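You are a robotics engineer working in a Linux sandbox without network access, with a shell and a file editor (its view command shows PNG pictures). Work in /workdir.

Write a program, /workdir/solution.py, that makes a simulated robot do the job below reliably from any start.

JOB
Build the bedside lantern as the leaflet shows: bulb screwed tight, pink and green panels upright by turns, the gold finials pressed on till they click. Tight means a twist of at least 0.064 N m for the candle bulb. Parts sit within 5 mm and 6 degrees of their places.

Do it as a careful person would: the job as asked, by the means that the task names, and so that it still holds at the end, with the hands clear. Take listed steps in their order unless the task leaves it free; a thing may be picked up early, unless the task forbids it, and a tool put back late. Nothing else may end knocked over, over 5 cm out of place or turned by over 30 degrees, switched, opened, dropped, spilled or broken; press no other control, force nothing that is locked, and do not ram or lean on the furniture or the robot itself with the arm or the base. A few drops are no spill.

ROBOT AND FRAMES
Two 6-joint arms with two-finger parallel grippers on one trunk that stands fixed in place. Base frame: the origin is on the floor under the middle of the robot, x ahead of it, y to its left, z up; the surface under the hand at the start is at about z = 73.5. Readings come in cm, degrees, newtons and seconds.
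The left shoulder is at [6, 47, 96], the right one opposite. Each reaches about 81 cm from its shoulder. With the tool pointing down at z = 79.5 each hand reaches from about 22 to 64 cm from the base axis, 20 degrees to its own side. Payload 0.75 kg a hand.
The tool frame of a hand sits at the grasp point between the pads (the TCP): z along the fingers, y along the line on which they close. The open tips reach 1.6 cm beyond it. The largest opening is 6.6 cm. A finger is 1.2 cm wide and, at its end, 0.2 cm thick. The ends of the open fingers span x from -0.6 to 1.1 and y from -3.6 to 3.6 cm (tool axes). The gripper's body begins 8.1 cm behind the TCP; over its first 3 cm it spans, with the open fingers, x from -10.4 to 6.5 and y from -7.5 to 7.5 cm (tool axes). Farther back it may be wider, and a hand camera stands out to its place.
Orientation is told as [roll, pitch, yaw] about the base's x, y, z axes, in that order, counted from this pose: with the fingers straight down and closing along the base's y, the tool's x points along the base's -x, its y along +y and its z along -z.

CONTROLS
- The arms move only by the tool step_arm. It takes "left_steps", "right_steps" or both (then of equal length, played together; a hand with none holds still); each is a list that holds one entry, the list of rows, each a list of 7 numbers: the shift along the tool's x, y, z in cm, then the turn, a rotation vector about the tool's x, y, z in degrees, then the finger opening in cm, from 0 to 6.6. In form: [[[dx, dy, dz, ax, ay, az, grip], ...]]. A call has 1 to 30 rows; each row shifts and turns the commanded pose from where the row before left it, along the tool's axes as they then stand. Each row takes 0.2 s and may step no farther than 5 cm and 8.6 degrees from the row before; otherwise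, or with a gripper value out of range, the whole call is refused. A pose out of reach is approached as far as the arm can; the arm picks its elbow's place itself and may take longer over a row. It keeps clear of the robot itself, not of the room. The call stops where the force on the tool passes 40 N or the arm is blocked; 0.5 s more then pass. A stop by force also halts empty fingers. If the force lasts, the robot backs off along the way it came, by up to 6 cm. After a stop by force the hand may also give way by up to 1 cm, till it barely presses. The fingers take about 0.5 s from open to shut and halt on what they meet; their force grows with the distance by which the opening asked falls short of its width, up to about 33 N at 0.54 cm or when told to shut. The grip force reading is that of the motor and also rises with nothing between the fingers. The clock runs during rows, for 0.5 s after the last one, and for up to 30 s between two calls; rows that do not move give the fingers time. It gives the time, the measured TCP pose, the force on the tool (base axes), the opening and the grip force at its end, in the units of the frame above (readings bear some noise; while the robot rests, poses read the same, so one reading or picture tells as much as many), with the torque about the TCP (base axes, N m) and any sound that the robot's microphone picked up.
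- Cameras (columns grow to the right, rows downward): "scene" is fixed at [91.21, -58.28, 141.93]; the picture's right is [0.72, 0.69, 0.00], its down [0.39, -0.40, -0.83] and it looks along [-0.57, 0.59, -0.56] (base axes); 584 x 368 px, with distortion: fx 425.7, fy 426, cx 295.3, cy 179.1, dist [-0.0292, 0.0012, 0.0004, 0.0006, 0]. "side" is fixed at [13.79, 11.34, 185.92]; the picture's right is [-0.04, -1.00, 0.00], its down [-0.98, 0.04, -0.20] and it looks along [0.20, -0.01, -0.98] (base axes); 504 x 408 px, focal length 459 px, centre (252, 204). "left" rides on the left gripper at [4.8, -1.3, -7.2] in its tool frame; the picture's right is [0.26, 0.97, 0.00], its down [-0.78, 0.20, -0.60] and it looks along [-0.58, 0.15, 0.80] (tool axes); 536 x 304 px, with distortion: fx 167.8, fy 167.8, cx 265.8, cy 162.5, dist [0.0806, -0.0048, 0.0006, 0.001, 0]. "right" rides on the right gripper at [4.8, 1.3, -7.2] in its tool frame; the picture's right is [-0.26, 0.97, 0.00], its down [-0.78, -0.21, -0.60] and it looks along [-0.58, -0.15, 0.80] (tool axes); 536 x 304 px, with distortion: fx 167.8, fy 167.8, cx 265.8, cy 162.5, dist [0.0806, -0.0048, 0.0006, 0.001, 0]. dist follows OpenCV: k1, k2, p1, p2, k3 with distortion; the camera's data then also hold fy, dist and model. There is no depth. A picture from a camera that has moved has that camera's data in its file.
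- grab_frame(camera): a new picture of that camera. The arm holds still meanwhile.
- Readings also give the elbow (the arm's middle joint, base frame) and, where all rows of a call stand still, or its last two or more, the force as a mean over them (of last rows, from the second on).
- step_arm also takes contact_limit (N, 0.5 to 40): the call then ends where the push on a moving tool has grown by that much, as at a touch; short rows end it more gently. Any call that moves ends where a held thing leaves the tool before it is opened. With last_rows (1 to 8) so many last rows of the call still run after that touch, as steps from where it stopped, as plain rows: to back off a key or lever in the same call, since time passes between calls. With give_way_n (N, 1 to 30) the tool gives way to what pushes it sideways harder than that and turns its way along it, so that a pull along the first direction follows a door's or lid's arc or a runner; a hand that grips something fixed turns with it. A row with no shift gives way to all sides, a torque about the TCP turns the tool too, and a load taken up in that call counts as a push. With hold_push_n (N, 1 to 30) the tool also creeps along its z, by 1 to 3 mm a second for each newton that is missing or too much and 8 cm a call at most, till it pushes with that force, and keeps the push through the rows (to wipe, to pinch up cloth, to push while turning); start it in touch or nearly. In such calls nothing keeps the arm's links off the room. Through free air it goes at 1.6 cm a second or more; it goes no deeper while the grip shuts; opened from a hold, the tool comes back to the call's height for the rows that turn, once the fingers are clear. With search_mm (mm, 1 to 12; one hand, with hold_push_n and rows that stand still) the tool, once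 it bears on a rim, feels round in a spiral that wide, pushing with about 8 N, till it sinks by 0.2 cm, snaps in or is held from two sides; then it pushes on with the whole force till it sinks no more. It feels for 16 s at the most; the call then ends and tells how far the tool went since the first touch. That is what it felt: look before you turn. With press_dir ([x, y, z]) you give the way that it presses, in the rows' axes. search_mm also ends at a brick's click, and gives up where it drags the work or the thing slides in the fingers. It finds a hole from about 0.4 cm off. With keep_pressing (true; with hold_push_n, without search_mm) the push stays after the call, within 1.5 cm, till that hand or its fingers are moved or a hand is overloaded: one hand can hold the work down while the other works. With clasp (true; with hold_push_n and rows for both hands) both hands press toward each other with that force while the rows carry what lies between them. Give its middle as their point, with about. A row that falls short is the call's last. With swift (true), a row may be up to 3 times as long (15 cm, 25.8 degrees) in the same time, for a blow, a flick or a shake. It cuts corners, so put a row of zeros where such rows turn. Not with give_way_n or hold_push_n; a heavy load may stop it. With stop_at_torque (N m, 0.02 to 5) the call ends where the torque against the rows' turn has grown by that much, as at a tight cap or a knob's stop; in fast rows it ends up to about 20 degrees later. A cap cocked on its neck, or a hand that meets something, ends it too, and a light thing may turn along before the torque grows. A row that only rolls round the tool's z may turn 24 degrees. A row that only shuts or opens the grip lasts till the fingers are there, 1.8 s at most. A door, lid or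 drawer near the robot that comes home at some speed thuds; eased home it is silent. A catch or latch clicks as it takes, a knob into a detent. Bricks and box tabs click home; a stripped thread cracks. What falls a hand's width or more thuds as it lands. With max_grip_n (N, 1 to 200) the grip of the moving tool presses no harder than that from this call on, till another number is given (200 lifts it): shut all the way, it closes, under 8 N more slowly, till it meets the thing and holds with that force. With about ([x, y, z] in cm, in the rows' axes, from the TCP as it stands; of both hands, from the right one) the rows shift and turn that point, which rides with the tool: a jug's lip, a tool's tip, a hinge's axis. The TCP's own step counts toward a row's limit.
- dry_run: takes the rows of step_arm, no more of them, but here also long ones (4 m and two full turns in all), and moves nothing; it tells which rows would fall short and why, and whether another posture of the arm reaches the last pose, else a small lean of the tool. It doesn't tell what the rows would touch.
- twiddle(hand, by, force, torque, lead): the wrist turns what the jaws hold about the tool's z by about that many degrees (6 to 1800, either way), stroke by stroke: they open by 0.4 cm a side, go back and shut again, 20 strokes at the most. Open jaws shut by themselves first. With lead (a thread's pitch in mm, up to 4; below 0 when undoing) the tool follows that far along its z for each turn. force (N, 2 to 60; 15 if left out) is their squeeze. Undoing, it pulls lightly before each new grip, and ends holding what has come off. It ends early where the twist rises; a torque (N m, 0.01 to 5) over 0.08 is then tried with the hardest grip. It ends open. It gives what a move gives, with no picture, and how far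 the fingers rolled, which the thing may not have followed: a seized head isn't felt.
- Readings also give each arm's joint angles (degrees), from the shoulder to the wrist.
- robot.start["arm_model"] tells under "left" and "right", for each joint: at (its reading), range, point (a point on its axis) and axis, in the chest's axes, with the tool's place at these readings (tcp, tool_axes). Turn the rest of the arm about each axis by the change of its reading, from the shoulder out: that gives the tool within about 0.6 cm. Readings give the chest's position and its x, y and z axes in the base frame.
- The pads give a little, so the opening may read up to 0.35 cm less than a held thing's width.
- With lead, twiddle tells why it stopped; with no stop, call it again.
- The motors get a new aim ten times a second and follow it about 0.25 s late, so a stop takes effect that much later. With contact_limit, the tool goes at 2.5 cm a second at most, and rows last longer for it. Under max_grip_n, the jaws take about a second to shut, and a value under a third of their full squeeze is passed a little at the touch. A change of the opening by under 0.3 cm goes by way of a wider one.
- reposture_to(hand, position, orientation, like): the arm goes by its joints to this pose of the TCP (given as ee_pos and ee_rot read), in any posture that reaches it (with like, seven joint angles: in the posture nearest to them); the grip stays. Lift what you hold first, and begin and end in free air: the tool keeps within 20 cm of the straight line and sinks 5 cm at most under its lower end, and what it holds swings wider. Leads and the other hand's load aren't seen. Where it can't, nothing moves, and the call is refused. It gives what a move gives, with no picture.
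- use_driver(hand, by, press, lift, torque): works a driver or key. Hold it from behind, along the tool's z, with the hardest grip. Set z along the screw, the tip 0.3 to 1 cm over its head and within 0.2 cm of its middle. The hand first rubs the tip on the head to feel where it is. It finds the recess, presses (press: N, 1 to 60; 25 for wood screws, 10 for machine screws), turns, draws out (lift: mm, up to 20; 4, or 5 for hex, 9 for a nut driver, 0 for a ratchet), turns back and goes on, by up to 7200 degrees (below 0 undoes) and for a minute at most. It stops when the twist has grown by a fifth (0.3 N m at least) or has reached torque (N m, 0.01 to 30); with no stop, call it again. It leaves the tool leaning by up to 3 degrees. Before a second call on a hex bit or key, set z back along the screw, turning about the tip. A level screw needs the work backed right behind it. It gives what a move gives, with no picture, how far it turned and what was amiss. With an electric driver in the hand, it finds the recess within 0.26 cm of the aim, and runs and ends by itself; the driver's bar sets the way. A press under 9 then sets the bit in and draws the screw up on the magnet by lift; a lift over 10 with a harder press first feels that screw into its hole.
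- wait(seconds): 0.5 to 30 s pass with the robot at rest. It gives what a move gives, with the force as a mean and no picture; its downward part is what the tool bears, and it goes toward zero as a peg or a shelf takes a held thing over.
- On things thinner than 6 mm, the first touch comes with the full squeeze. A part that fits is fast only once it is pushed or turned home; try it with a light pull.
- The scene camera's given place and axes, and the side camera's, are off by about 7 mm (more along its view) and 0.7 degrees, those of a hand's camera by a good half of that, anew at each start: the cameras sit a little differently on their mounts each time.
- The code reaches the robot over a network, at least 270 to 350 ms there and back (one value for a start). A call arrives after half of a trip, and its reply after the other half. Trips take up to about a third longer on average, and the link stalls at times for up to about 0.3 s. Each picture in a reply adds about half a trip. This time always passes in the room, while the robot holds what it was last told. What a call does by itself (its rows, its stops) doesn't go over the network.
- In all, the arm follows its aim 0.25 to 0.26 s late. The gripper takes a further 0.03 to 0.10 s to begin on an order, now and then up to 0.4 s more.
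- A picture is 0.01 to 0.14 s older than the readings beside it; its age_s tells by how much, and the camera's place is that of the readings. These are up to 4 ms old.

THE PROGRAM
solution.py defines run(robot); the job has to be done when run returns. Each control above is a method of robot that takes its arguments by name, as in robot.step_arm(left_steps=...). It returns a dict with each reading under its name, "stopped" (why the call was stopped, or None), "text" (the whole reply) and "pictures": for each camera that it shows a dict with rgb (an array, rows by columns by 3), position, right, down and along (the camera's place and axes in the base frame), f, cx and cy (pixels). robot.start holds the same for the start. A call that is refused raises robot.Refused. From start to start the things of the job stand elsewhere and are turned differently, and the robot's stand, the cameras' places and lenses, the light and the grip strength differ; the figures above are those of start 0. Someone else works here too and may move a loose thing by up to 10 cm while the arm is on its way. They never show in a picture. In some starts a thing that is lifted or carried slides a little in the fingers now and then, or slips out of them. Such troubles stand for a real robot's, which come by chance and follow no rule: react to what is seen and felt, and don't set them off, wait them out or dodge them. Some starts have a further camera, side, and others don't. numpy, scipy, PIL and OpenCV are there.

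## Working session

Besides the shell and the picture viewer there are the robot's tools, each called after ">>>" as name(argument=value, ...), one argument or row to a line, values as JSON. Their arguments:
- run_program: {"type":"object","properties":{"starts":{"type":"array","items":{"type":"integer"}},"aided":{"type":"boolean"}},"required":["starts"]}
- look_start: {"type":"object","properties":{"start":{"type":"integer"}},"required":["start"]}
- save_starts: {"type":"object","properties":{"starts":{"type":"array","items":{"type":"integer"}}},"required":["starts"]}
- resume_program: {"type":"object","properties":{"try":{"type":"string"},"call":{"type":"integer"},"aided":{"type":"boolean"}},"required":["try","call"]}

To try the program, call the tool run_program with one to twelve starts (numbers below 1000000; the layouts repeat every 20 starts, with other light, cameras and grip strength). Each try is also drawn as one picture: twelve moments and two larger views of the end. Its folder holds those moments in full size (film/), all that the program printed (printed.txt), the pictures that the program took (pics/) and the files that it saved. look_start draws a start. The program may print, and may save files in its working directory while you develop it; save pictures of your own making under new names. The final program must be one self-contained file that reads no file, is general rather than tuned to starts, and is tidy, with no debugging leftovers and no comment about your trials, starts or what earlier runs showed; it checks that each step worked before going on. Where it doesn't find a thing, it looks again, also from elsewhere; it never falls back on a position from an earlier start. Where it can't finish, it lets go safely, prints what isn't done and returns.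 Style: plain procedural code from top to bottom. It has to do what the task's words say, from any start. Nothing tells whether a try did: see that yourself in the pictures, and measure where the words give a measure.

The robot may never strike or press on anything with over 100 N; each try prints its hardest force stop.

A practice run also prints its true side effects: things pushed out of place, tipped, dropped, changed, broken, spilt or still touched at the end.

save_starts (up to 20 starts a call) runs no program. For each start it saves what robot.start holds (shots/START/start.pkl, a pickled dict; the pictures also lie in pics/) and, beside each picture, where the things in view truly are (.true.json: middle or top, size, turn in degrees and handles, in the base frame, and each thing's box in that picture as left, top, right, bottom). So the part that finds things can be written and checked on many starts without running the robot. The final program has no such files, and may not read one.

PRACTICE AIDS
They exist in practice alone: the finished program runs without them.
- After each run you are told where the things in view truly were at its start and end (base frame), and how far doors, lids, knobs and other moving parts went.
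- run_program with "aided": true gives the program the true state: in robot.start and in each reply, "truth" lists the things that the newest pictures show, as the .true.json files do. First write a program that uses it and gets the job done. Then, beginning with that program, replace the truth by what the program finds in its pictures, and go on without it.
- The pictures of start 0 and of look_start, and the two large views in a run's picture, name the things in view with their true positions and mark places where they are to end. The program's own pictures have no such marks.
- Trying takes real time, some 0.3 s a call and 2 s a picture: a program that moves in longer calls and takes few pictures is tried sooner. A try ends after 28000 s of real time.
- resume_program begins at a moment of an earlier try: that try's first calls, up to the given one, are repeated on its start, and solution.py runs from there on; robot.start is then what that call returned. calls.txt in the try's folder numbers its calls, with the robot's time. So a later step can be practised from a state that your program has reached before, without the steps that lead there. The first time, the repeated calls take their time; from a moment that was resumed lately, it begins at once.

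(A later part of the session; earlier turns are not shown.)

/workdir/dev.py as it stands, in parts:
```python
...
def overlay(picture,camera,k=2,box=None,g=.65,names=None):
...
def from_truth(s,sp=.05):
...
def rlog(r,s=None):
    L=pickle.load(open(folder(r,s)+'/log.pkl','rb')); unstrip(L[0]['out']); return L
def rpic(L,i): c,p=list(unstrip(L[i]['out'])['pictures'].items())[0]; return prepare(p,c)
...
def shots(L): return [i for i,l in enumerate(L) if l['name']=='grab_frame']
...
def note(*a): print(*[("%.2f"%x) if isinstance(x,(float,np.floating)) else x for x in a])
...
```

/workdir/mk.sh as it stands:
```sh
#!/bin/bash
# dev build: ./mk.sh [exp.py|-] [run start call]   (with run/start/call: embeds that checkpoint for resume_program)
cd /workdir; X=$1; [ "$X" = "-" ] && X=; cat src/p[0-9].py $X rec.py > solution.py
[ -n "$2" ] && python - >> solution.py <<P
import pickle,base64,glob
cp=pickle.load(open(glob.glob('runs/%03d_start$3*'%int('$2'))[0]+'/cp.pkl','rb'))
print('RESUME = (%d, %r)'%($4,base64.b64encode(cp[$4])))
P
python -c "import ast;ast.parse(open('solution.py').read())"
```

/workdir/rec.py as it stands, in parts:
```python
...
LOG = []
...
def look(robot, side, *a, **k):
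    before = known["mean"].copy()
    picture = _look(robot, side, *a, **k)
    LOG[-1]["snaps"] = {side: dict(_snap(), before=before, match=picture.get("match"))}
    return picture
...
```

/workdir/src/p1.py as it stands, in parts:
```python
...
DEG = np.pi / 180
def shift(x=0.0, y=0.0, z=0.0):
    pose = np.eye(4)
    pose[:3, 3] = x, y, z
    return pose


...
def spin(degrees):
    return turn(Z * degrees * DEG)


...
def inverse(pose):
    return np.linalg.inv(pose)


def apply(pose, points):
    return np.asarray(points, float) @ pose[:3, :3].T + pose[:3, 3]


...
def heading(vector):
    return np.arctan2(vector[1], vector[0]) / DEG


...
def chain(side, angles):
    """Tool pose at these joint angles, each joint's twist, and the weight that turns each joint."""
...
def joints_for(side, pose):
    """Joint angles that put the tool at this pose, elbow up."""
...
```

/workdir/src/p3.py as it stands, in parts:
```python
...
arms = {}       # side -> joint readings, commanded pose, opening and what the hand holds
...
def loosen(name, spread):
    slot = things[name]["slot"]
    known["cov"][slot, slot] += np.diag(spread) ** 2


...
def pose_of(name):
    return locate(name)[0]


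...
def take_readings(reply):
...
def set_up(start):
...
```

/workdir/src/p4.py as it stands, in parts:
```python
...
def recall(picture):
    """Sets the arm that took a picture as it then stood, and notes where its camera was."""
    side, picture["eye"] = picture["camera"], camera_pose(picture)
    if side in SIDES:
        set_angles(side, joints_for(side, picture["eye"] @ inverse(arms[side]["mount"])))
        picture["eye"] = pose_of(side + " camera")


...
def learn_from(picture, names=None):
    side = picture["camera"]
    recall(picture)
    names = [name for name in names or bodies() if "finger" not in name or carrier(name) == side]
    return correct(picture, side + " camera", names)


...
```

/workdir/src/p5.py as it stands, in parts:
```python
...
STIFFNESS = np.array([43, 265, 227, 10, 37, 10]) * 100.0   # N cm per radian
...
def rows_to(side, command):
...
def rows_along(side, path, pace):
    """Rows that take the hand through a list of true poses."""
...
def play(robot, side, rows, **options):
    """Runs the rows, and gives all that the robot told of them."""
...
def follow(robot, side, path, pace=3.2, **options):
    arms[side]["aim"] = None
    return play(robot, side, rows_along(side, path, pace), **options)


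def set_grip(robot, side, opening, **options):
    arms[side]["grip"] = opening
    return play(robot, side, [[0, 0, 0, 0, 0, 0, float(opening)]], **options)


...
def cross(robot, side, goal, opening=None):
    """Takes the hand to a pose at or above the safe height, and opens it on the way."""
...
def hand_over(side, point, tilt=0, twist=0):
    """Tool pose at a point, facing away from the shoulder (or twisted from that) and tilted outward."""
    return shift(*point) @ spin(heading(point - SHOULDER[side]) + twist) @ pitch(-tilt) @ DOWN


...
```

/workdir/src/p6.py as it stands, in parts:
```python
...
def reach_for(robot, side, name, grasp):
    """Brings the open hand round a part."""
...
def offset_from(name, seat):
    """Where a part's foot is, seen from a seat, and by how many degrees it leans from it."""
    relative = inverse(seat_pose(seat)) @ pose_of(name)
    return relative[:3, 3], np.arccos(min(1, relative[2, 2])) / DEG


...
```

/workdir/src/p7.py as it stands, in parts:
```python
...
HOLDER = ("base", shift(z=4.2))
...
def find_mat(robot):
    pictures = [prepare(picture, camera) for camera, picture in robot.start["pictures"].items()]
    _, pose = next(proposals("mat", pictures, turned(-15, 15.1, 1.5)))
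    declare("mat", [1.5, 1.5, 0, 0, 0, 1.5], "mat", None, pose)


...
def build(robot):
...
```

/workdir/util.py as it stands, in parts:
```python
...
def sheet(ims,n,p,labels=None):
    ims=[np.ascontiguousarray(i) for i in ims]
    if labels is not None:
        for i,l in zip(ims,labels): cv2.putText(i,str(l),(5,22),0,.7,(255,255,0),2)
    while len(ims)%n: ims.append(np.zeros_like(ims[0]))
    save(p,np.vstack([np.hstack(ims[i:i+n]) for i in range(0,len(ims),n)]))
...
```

View /workdir/v/a.png

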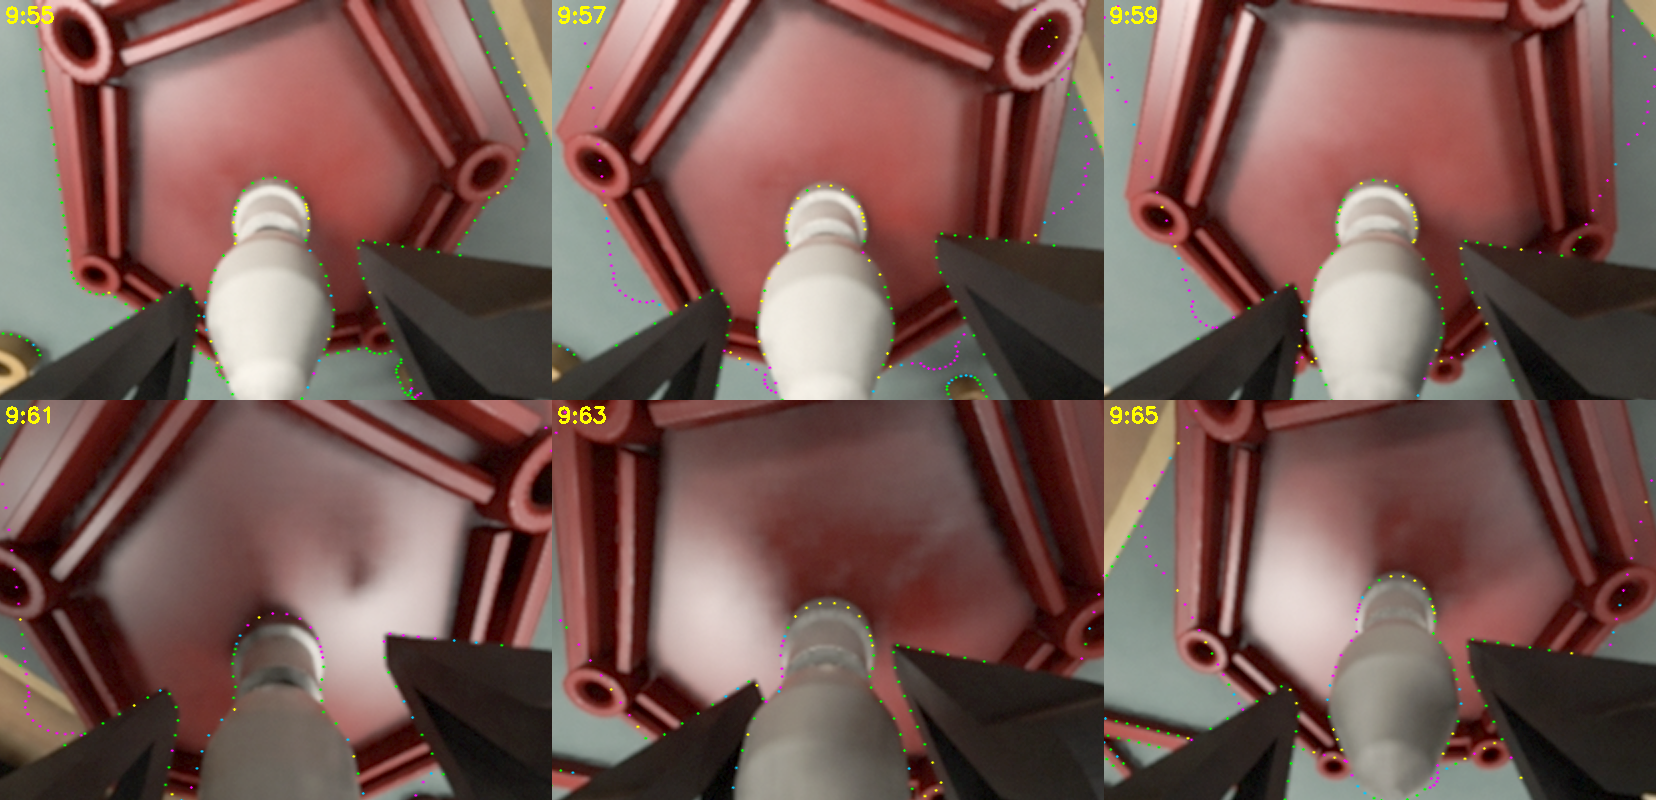

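View /workdir/runs/008_start9/film.png

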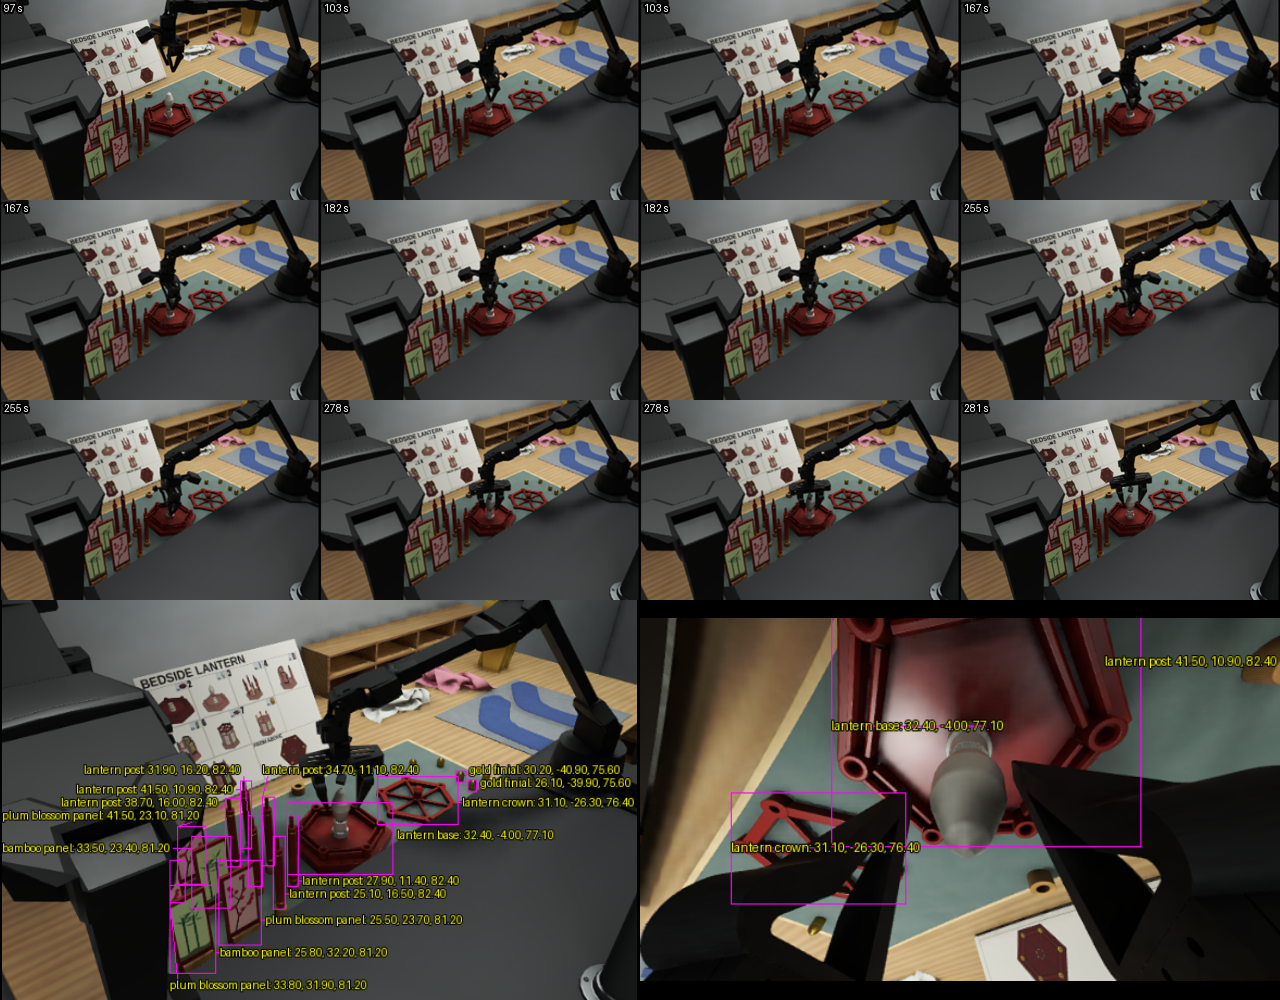

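```bash
cd /workdir && cat > e2.py <<'E'


def experiment(robot):
    side = "right"
    def aim(tw): 
        axis = apply(pose_of("bulb"), [0, 0, 5.5]); axis[:2] = pose_of("base")[:2, 3]
        return hand_over(side, axis, 0, tw)
    def state(tag):
        loosen("bulb", [0.0, 0.0, 0.05, 0.2, 0.2, 0]); loosen("base", [0.05, 0.05, 0, 0, 0, 4])
        o = LOG[-1]["out"]
        look(robot, side, False)
        lag = (joints_for(side, arms[side]["command"]) - arms[side]["angles"])[5] / DEG
        note(tag, offset_from("bulb", HOLDER)[0][2], "yaw", heading(pose_of("base")[:3, 0]), "q6", arms[side]["angles"][5] / DEG, "lag", lag, "Mz", o["right_moment"][2], o["right_contact_force"], o["right_opening"])
    def roll(a, b):
        rows = rows_along(side, [aim(t) for t in np.linspace(a, b, int(abs(b - a) / 8) + 2)[1:]], 3.2)
        play(robot, side, rows)
    reach_for(robot, side, "bulb", inverse(pose_of("bulb")) @ aim(150))
    set_grip(robot, side, 0, max_grip_n=15); state("shut")
    T = [150, 120, 90, 60, 30, 0, -30, -60, -90, -110, -130, -150]
    for a, b in zip(T, T[1:]):
        roll(a, b); state("roll")
    set_grip(robot, side, 5.2); roll(-150, 0); state("back")
    for a in (0, -8, -16):
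        roll(a, a - 8); state("free")
    set_grip(robot, side, 0); state("shut")
    for a in range(-24, -130, -8):
        roll(a, a - 8); state("roll")
    set_grip(robot, side, 5.2); state("open")
E
./mk.sh e2.py 6 9 49
```

```text
(no output)
```

>>> resume_program(
  try="006_start9",
  call=49,
)

```text
start 9: the program ran to its end; ended at 191 s after 71 calls; force stops 0; side effects: none; picture: runs/009_start9/film.png
truly, at the start (base frame, cm): lantern base middle [32.9, -3.8, 77.1], turned -92.0 degrees; lantern post middle [41.5, 10.9, 82.4], turned -92.0 degrees; plum blossom panel middle [41.5, 23.1, 81.2], turned -92.0 degrees; lantern post middle [38.7, 16.0, 82.4], turned -92.0 degrees; bamboo panel middle [33.5, 23.4, 81.2], turned -92.0 degrees; lantern post middle [34.7, 11.1, 82.4], turned -92.0 degrees; plum blossom panel middle [25.5, 23.7, 81.2], turned -92.0 degrees; lantern post middle [31.9, 16.2, 82.4], turned -92.0 degrees; bamboo panel middle [41.8, 31.6, 81.2], turned -92.0 degrees; lantern post middle [27.9, 11.4, 82.4], turned -92.0 degrees; plum blossom panel middle [33.8, 31.9, 81.2], turned -92.0 degrees; lantern post middle [25.1, 16.5, 82.4], turned -92.0 degrees; bamboo panel middle [25.8, 32.2, 81.2], turned -92.0 degrees; lantern crown middle [31.1, -26.3, 76.4], turned -92.0 degrees; gold finial middle [26.1, -39.9, 75.6], turned 113.0 degrees; gold finial middle [30.2, -40.9, 75.6], turned 176.0 degrees
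truly, at the end (base frame, cm): lantern base middle [32.1, -4.3, 77.1], turned -112.0 degrees; lantern post middle [41.5, 10.9, 82.4], turned -92.0 degrees; plum blossom panel middle [41.5, 23.1, 81.2], turned -92.0 degrees; lantern post middle [38.7, 16.0, 82.4], turned -92.0 degrees; bamboo panel middle [33.5, 23.4, 81.2], turned -92.0 degrees; lantern post middle [34.7, 11.1, 82.4], turned -92.0 degrees; plum blossom panel middle [25.5, 23.7, 81.2], turned -92.0 degrees; lantern post middle [31.9, 16.2, 82.4], turned -92.0 degrees; bamboo panel middle [41.8, 31.6, 81.2], turned -92.0 degrees; lantern post middle [27.9, 11.4, 82.4], turned -92.0 degrees; plum blossom panel middle [33.8, 31.9, 81.2], turned -92.0 degrees; lantern post middle [25.1, 16.5, 82.4], turned -92.0 degrees; bamboo panel middle [25.8, 32.2, 81.2], turned -92.0 degrees; lantern crown middle [31.1, -26.3, 76.4], turned -92.0 degrees; gold finial middle [26.2, -39.9, 75.6], turned 113.0 degrees; gold finial middle [30.2, -40.9, 75.6], turned 176.0 degrees
```

```bash
cd /workdir; cat runs/009*/notes.txt | cut -c1-250
```

```text
[51 103s] inspect bulb 14/1.00
[53 106s] inspect bulb 30/0.86
[55 108s] inspect bulb 22/0.87
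[55 108s] at bulb [-0.02 -0.06 -0.08]
[57 111s] shut -0.16 yaw 27.41 q6 -150.35 lag -0.16 Mz -0.02 [-0.3, -0.6, 3.6] 3.34
[59 114s] roll -0.13 yaw 27.54 q6 -120.26 lag -0.07 Mz 0.00 [-1.3, -2.5, 2.3] 3.34
[61 116s] roll -0.15 yaw 27.60 q6 -90.13 lag -0.22 Mz -0.02 [0.9, 1.3, 4.1] 3.34
[63 119s] roll -0.13 yaw 27.40 q6 -60.24 lag 0.01 Mz 0.03 [4.5, 9.2, -5.5] 3.34
[65 122s] roll -0.19 yaw 16.72 q6 -30.26 lag -0.13 Mz 0.05 [4.2, 5.8, -7.6] 3.34
[67 125s] roll -0.19 yaw 13.89 q6 -0.42 lag 0.14 Mz 0.00 [7.7, 11.3, -3.2] 3.34
[69 128s] roll -0.22 yaw 12.89 q6 29.74 lag 0.02 Mz -0.04 [5.9, 7.1, -4.8] 3.34
[71 131s] roll -0.28 yaw 10.57 q6 59.39 lag 0.07 Mz 0.01 [8.1, 10.9, -3.5] 3.34
[73 134s] roll -0.30 yaw 10.29 q6 89.24 lag 0.23 Mz 0.02 [2.6, 4.2, -6.7] 3.34
[75 136s] roll -0.29 yaw 9.22 q6 109.49 lag 0.06 Mz 0.00 [5.2, 6.8, -4.4] 3.34
[77 138s] roll -0.28 yaw 8.60 q6 129.27 lag 0.30 Mz 0.00 [6.0, 8.6, -4.5] 3.34
[79 141s] roll -0.31 yaw 8.76 q6 148.97 lag 0.63 Mz 0.07 [-6.4, -11.4, 4.4] 3.34
[82 148s] back -0.31 yaw 8.60 q6 -0.41 lag -0.22 Mz 0.03 [-0.8, -2.0, 1.4] 5.23
[84 151s] free -0.33 yaw 8.63 q6 7.52 lag 0.04 Mz 0.04 [-0.4, -0.4, -3.0] 5.23
[86 153s] free -0.34 yaw 8.64 q6 15.77 lag -0.20 Mz -0.03 [-0.8, -0.8, 1.4] 5.23
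[88 155s] free -0.34 yaw 8.76 q6 23.27 lag 0.29 Mz 0.04 [0.2, -0.9, -3.5] 5.23
[90 158s] shut -0.36 yaw 8.74 q6 23.63 lag -0.07 Mz -0.02 [3.8, 5.8, 0.5] 3.34
[92 160s] roll -0.38 yaw 8.69 q6 31.19 lag 0.27 Mz -0.01 [0.0, 0.1, 7.4] 3.34
[94 162s] roll -0.44 yaw 8.71 q6 39.57 lag -0.09 Mz 0.01 [-1.6, -2.6, 5.7] 3.34
[96 164s] roll -0.44 yaw 8.63 q6 47.28 lag 0.17 Mz 0.01 [-2.7, -3.9, 6.3] 3.34
[98 166s] roll -0.47 yaw 8.56 q6 55.37 lag 0.06 Mz 0.00 [-4.1, -5.0, 5.5] 3.34
[100 168s] roll -0.46 yaw 8.72 q6 62.96 lag 0.43 Mz 0.07 [0.0, 1.1, 0.0] 3.34
[102 170s] roll -0.47 yaw 8.27 q6 71.26 lag 0.19 Mz -0.02 [-3.3, -4.5, 5.5] 3.34
[104 173s] roll -0.48 yaw 8.35 q6 79.39 lag 0.05 Mz 0.00 [-1.2, -0.3, 7.2] 3.34
[106 175s] roll -0.46 yaw 8.41 q6 87.24 lag 0.21 Mz 0.01 [-0.2, 0.1, 9.0] 3.34
[108 177s] roll -0.44 yaw 8.52 q6 94.96 lag 0.53 Mz 0.03 [-0.1, 1.0, 8.0] 3.34
[110 179s] roll -0.42 yaw 8.40 q6 103.10 lag 0.40 Mz 0.00 [0.3, -0.1, 7.0] 3.34
[112 181s] roll -0.41 yaw 8.30 q6 111.16 lag 0.37 Mz 0.01 [-0.6, 1.2, 7.4] 3.34
[114 183s] roll -0.40 yaw 8.45 q6 119.10 lag 0.45 Mz -0.01 [0.1, 1.2, 7.3] 3.34
[116 186s] roll -0.40 yaw 8.51 q6 127.39 lag 0.18 Mz 0.00 [-5.2, -7.8, 3.6] 3.34
[118 188s] roll -0.41 yaw 8.46 q6 135.29 lag 0.30 Mz -0.01 [2.6, 3.1, 8.3] 3.34
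[120 190s] open -0.41 yaw 8.52 q6 135.41 lag 0.18 Mz 0.00 [-1.8, -2.9, -0.8] 5.24
[120 190s] cpu 6.30
```

```bash
cd /workdir && python - <<'E'
s=open('src/p5.py').read()
s=s.replace('''def set_grip(''','''def push_rows(side, force, point):
    """Rows that add this much to the hand's downward push on a point, without pushing it sideways."""
    angles = joints_for(side, arms[side]["command"])
    torques = chain(side, angles)[1].T @ [0, 0, -force, *np.cross(point, -force * Z)]
    return rows_to(side, chain(side, angles + torques / STIFFNESS)[0])


def set_grip(''')
open('src/p5.py','w').write(s)
E
cat > e2.py <<'E'


def experiment(robot):
    side = "right"; arm = arms[side]
    def aim(tw): 
        axis = apply(pose_of("bulb"), [0, 0, 5.7]); axis[:2] = pose_of("base")[:2, 3]
        return hand_over(side, axis, 0, tw)
    def state(tag, see=True):
        loosen("bulb", [0.0, 0.0, 0.05, 0.2, 0.2, 0]); loosen("base", [0.05, 0.05, 0, 0, 0, 4])
        o = LOG[-1]["out"]
        if see: look(robot, side, False)
        lag = (joints_for(side, arms[side]["command"]) - arms[side]["angles"])[5] / DEG
        note(tag, offset_from("bulb", HOLDER)[0][2], "z", pose_of(side)[2, 3], "yaw", heading(pose_of("base")[:3, 0]), "q6", arms[side]["angles"][5] / DEG, "lag", lag, "Mz", o["right_moment"][2], o["right_contact_force"], o["right_opening"])
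    def roll(deg, n, lead=0.27):
        rows = [[0, 0, lead * deg / 360 / n, 0, 0, deg / n, arm["grip"]]] * n
        arm["command"] = arm["command"] @ shift(z=lead * deg / 360) @ spin(deg)
        play(robot, side, rows)
    reach_for(robot, side, "bulb", inverse(pose_of("bulb")) @ aim(150))
    for stroke, grip in enumerate((8, 8, 8, 8, 15)):
        set_grip(robot, side, 0, max_grip_n=grip)
        play(robot, side, push_rows(side, 4, pose_of(side)[:3, 3])); state("shut %d" % grip)
        for k in range(5):
            roll(60, 4); state("roll", k in (1, 4))
        rows = push_rows(side, -4, pose_of(side)[:3, 3]); arm["grip"] = 5.2
        play(robot, side, rows + [[0, 0, 0, 0, 0, 0, 5.2]])
        follow(robot, side, [shift(z=0.8) @ pose_of(side)])
        roll(-300, 13, 0)
        follow(robot, side, [aim(150)]); state("back")
E
./mk.sh e2.py 6 9 49
```

```text
(no output)
```

>>> resume_program(
  try="006_start9",
  call=49,
)

```text
start 9: the program ran to its end; ended at 185 s after 61 calls; force stops 0; side effects: la bulb is still touched; picture: runs/010_start9/film.png
truly, at the start (base frame, cm): lantern base middle [32.9, -3.8, 77.1], turned -92.0 degrees; lantern post middle [41.5, 10.9, 82.4], turned -92.0 degrees; plum blossom panel middle [41.5, 23.1, 81.2], turned -92.0 degrees; lantern post middle [38.7, 16.0, 82.4], turned -92.0 degrees; bamboo panel middle [33.5, 23.4, 81.2], turned -92.0 degrees; lantern post middle [34.7, 11.1, 82.4], turned -92.0 degrees; plum blossom panel middle [25.5, 23.7, 81.2], turned -92.0 degrees; lantern post middle [31.9, 16.2, 82.4], turned -92.0 degrees; bamboo panel middle [41.8, 31.6, 81.2], turned -92.0 degrees; lantern post middle [27.9, 11.4, 82.4], turned -92.0 degrees; plum blossom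 panel middle [33.8, 31.9, 81.2], turned -92.0 degrees; lantern post middle [25.1, 16.5, 82.4], turned -92.0 degrees; bamboo panel middle [25.8, 32.2, 81.2], turned -92.0 degrees; lantern crown middle [31.1, -26.3, 76.4], turned -92.0 degrees; gold finial middle [26.1, -39.9, 75.6], turned 113.0 degrees; gold finial middle [30.2, -40.9, 75.6], turned 176.0 degrees
truly, at the end (base frame, cm): lantern base middle [32.6, -5.2, 77.1], turned -93.0 degrees; lantern post middle [41.5, 10.8, 82.4], turned -92.0 degrees; plum blossom panel middle [41.5, 23.1, 81.2], turned -92.0 degrees; lantern post middle [38.7, 16.0, 82.4], turned -92.0 degrees; bamboo panel middle [33.5, 23.4, 81.2], turned -92.0 degrees; lantern post middle [34.7, 11.1, 82.4], turned -92.0 degrees; plum blossom panel middle [25.5, 23.7, 81.2], turned -92.0 degrees; lantern post middle [31.9, 16.2, 82.4], turned -92.0 degrees; bamboo panel middle [41.8, 31.5, 81.2], turned -92.0 degrees; lantern post middle [27.9, 11.4, 82.4], turned -92.0 degrees; plum blossom panel middle [33.8, 31.9, 81.2], turned -92.0 degrees; lantern post middle [25.1, 16.5, 82.4], turned -92.0 degrees; bamboo panel middle [25.8, 32.2, 81.2], turned -92.0 degrees; lantern crown middle [31.1, -26.3, 76.4], turned -92.0 degrees; gold finial middle [26.1, -39.9, 75.6], turned 113.0 degrees; gold finial middle [30.2, -41.0, 75.6], turned 176.0 degrees
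 stopped: {reply['stopped'] or 'out of reach'}")
<run_path>.Trouble: the right arm was stopped: stopped in row 4 (right hand): the held thing left the tool; the commanded pose is now the measured one
```

```bash
cd /workdir; cat runs/010*/notes.txt | cut -c1-250
```

```text
[51 103s] inspect bulb 14/1.00
[53 106s] inspect bulb 29/0.81
[55 108s] inspect bulb 25/0.96
[55 108s] at bulb [-0.04 -0.08 -0.14]
[58 112s] shut 8 -0.16 z 84.02 yaw 27.30 q6 -149.86 lag -0.35 Mz 0.00 [-3.1, -4.0, 6.5] 3.36
[59 114s] roll -0.16 z 84.03 yaw 27.30 q6 -90.90 lag 0.69 Mz 0.07 [1.8, 4.6, 3.6] 3.36
[61 116s] roll -0.16 z 83.93 yaw 27.23 q6 -30.42 lag 0.22 Mz 0.04 [1.6, 3.2, 4.1] 3.36
[62 118s] roll -0.16 z 83.92 yaw 27.23 q6 29.71 lag 0.08 Mz 0.00 [1.7, -0.1, 1.7] 3.40
[63 120s] roll -0.16 z 83.83 yaw 27.23 q6 89.38 lag 0.41 Mz 0.05 [2.7, 2.0, 10.9] 3.38
[65 121s] roll -0.23 z 83.72 yaw 27.69 q6 149.55 lag 0.24 Mz -0.01 [-0.8, -2.5, 9.6] 3.39
[70 129s] back -0.31 z 83.88 yaw 27.34 q6 -150.21 lag -0.39 Mz -0.01 [-0.1, -0.5, 3.0] 5.18
[73 133s] shut 8 -0.35 z 83.79 yaw 27.40 q6 -150.36 lag -0.23 Mz -0.01 [1.8, 3.1, 10.3] 3.37
[74 135s] roll -0.35 z 83.79 yaw 27.40 q6 -90.99 lag 0.39 Mz 0.00 [-0.7, -1.9, 5.8] 3.37
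[76 137s] roll -0.33 z 83.70 yaw 27.77 q6 -30.75 lag 0.16 Mz 0.07 [-0.8, -2.0, 4.7] 3.37
[77 139s] roll -0.33 z 83.69 yaw 27.77 q6 29.23 lag 0.18 Mz 0.06 [-2.9, -4.5, 5.2] 3.37
[78 141s] roll -0.33 z 83.63 yaw 27.77 q6 89.24 lag 0.16 Mz 0.05 [2.8, 5.6, 7.2] 3.37
[80 142s] roll -0.43 z 83.58 yaw 27.66 q6 149.13 lag 0.28 Mz 0.05 [2.8, 3.5, 5.3] 3.37
[85 150s] back -0.51 z 83.81 yaw 27.33 q6 -150.49 lag 0.14 Mz -0.07 [0.4, 2.0, 2.9] 5.18
[88 154s] shut 8 -0.58 z 83.66 yaw 27.15 q6 -150.33 lag -0.03 Mz -0.02 [-0.7, -0.5, 6.3] 3.38
[89 156s] roll -0.58 z 83.66 yaw 27.15 q6 -90.92 lag 0.57 Mz 0.03 [-1.5, -1.0, 5.9] 3.38
[91 158s] roll -0.57 z 83.58 yaw 27.71 q6 -30.78 lag 0.42 Mz 0.07 [0.1, -0.5, 4.4] 3.38
[92 160s] roll -0.57 z 83.55 yaw 27.71 q6 29.25 lag 0.40 Mz 0.04 [0.7, 1.2, 4.9] 3.38
[93 161s] roll -0.57 z 83.50 yaw 27.71 q6 89.14 lag 0.51 Mz 0.06 [1.3, 1.6, 6.6] 3.38
[95 163s] roll -0.65 z 83.47 yaw 27.56 q6 149.34 lag 0.31 Mz 0.05 [-1.9, -3.4, 4.2] 3.38
[100 171s] back -0.73 z 83.71 yaw 27.33 q6 -150.61 lag 0.01 Mz 0.01 [1.0, 1.4, 3.4] 5.18
[103 175s] shut 8 -0.80 z 83.39 yaw 27.20 q6 -150.58 lag -0.01 Mz -0.02 [1.9, 3.1, 9.4] 3.36
[104 177s] roll -0.80 z 83.41 yaw 27.20 q6 -91.22 lag 0.62 Mz 0.03 [3.6, 4.6, 6.5] 3.36
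[106 178s] roll -0.80 z 83.33 yaw 27.74 q6 -30.58 lag -0.02 Mz 0.00 [3.4, 4.5, 7.6] 3.36
[107 181s] roll -0.80 z 83.30 yaw 27.74 q6 28.40 lag 1.00 Mz 0.14 [2.3, 3.7, 5.0] 3.36
[108 183s] roll -0.80 z 83.25 yaw 27.74 q6 88.97 lag 0.43 Mz 0.06 [-0.8, 2.3, 2.0] 3.23
[109 184s] step_arm ['stopped in row 4 (right hand): the held thing left the tool; the commanded pose is now the measured one']
[110 185s] Traceback (most recent call last):
  File "solution.py", line 1292, in run
    globals().get("experiment", build)(robot)
    ~~~~~~~~~~~~~~~~~~~~~~~~~~~~~~~~~~^^^^^^^
  File "solution.py", line 1235, in experiment
    roll(60, 4); state("roll", k in (1, 4))
    ~~~~^^^^^^^
  File "solution.py", line 1229, in roll
    play(robot, side, rows)
    ~~~~^^^^^^^^^^^^^^^^^^^
  File "solution.py", line 743, in play
    raise Trouble(f"the {side} arm was stopped: {reply['stopped'] or 'out of reach'}")
<run_path>.Trouble: the right arm was stopped: stopped in row 4 (right hand): the held thing left the tool; the commanded pose is now the measured one

[110 185s] cpu 3.10
```

```bash
cd /workdir
grep " find " runs/006_start9/notes.txt | cut -c9-70 | paste - - - | head -24; cat > t11.py <<'E'
from dev import *
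import dev
def resurvey(r,s):
    L=rlog(r,s); S=shots(L)[:10]
    class R: start=L[0]['out']
    set_up(R.start); find_mat(R); P=[]
    for i in S:
        take_readings(L[i-1]['out']); p=rpic(L,i); learn_from(p); P.append(p)
    return P
if __name__=='__main__':
    P=resurvey(6,9); from_truth(9); ims=[]
    for p in P: recall(p); ims.append(overlay(p,p['camera']+' camera',1))
    sheet(ims[1:],3,'v/a.png')
E
python t11.py
```

```text
 find base 0.91 0.58 [33.05 -3.56 74.4 ] 15	 find crown 0.58 0.66 [ 31.13 -26.25  74.4 ] 15	 find post 1 0.79 0.68 [41.63 10.71 74.4 ] 1
 find post 2 0.75 0.60 [28.46 11.19 74.4 ] 1	 find post 3 0.75 0.65 [34.91 10.94 74.4 ] 1	 find post 4 0.75 0.61 [38.8  15.84 74.4 ] 1
 find post 5 0.70 0.50 [32.27 16.03 74.4 ] 1	 find post 5 0.65 0.23 [41.25 20.99 74.4 ] 1	 find post 5 0.65 0.13 [34.37 26.42 74.4 ] 1
 find post 5 0.64 0.24 [42.03 28.67 74.4 ] 1	 find post 5 0.60 0.35 [42.12 25.51 74.4 ] 1	 find post 5 0.59 0.35 [25.54 16.28 74.4 ] 1
 find green 1 0.77 0.12 [33.28 23.72 74.4 ] 18	 find green 1 0.64 0.70 [26.35 32.06 74.4 ] 18	 find green 2 0.76 0.61 [33.86 23.36 74.4 ] 18
 find green 3 0.45 0.64 [42.03 31.55 74.4 ] 18	 find pink 1 0.92 0.68 [41.71 23.05 74.4 ] 18	 find pink 2 0.85 0.04 [ 33.14 -67.78  74.51] 18
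 find pink 2 0.82 0.56 [26.24 23.65 74.4 ] 18	 find pink 3 0.85 0.04 [ 33.07 -67.82  74.52] 18	 find pink 3 0.82 0.58 [34.31 32.03 74.4 ] 18
 find bulb 0.76 0.62 [ 48.6 -10.9  74.4] 1	 find ring 0.28 0.67 [51.61 -9.58 74.4 ] 1	 find finial 1 0.64 0.85 [ 37.29 -43.    74.4 ] 1
 find finial 1 0.48 0.58 [ 38.39 -42.55  75.25] 18	 find finial 2 0.56 0.81 [ 30.25 -41.12  74.4 ] 1	 find finial 2 0.48 0.48 [ 41.82 -38.17  75.25] 18
 find finial 2 0.45 0.56 [ 31.11 -40.84  75.25] 18	 find finial 3 0.55 0.73 [ 41.42 -37.4   74.4 ] 1	 find finial 3 0.48 0.42 [ 41.96 -38.34  75.25] 18
 find finial 3 0.38 0.10 [ 26.91 -41.82  75.25] 18	 find finial 3 0.37 0.36 [ 27.12 -38.81  75.25] 18	 find finial 3 0.34 0.42 [ 24.57 -47.44  75.28] 18
 find finial 3 0.27 0.45 [ 27.05 -39.3   75.25] 18	 find finial 3 0.24 0.34 [ 27.14 -44.73  75.25] 18	 find finial 4 0.35 0.65 [ 26.18 -40.07  74.4 ] 1
 find finial 4 0.38 0.09 [ 26.93 -41.82  75.25] 18	 find finial 4 0.37 0.35 [ 27.13 -38.8   75.25] 18	 find finial 4 0.34 0.37 [ 24.53 -49.6   75.1 ] 18
 find finial 4 0.27 0.46 [ 27.08 -39.27  75.25] 18	 find finial 4 0.24 0.31 [ 27.13 -44.74  75.25] 18	 find finial 5 0.32 0.31 [ 24.48 -47.52  74.6 ] 1
 find finial 5 0.28 0.55 [ 25.91 -45.26  74.4 ] 1	 find finial 5 0.22 0.18 [ 27.08 -37.55  74.4 ] 1	 find finial 5 0.20 0.06 [ 26.8  -42.89  74.4 ] 1
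 find finial 5 0.34 0.37 [ 24.52 -49.6   75.1 ] 18	 find finial 5 0.32 0.33 [ 25.85 -45.23  75.25] 18	 find finial 5 0.28 0.29 [ 26.87 -38.63  75.25] 18
```

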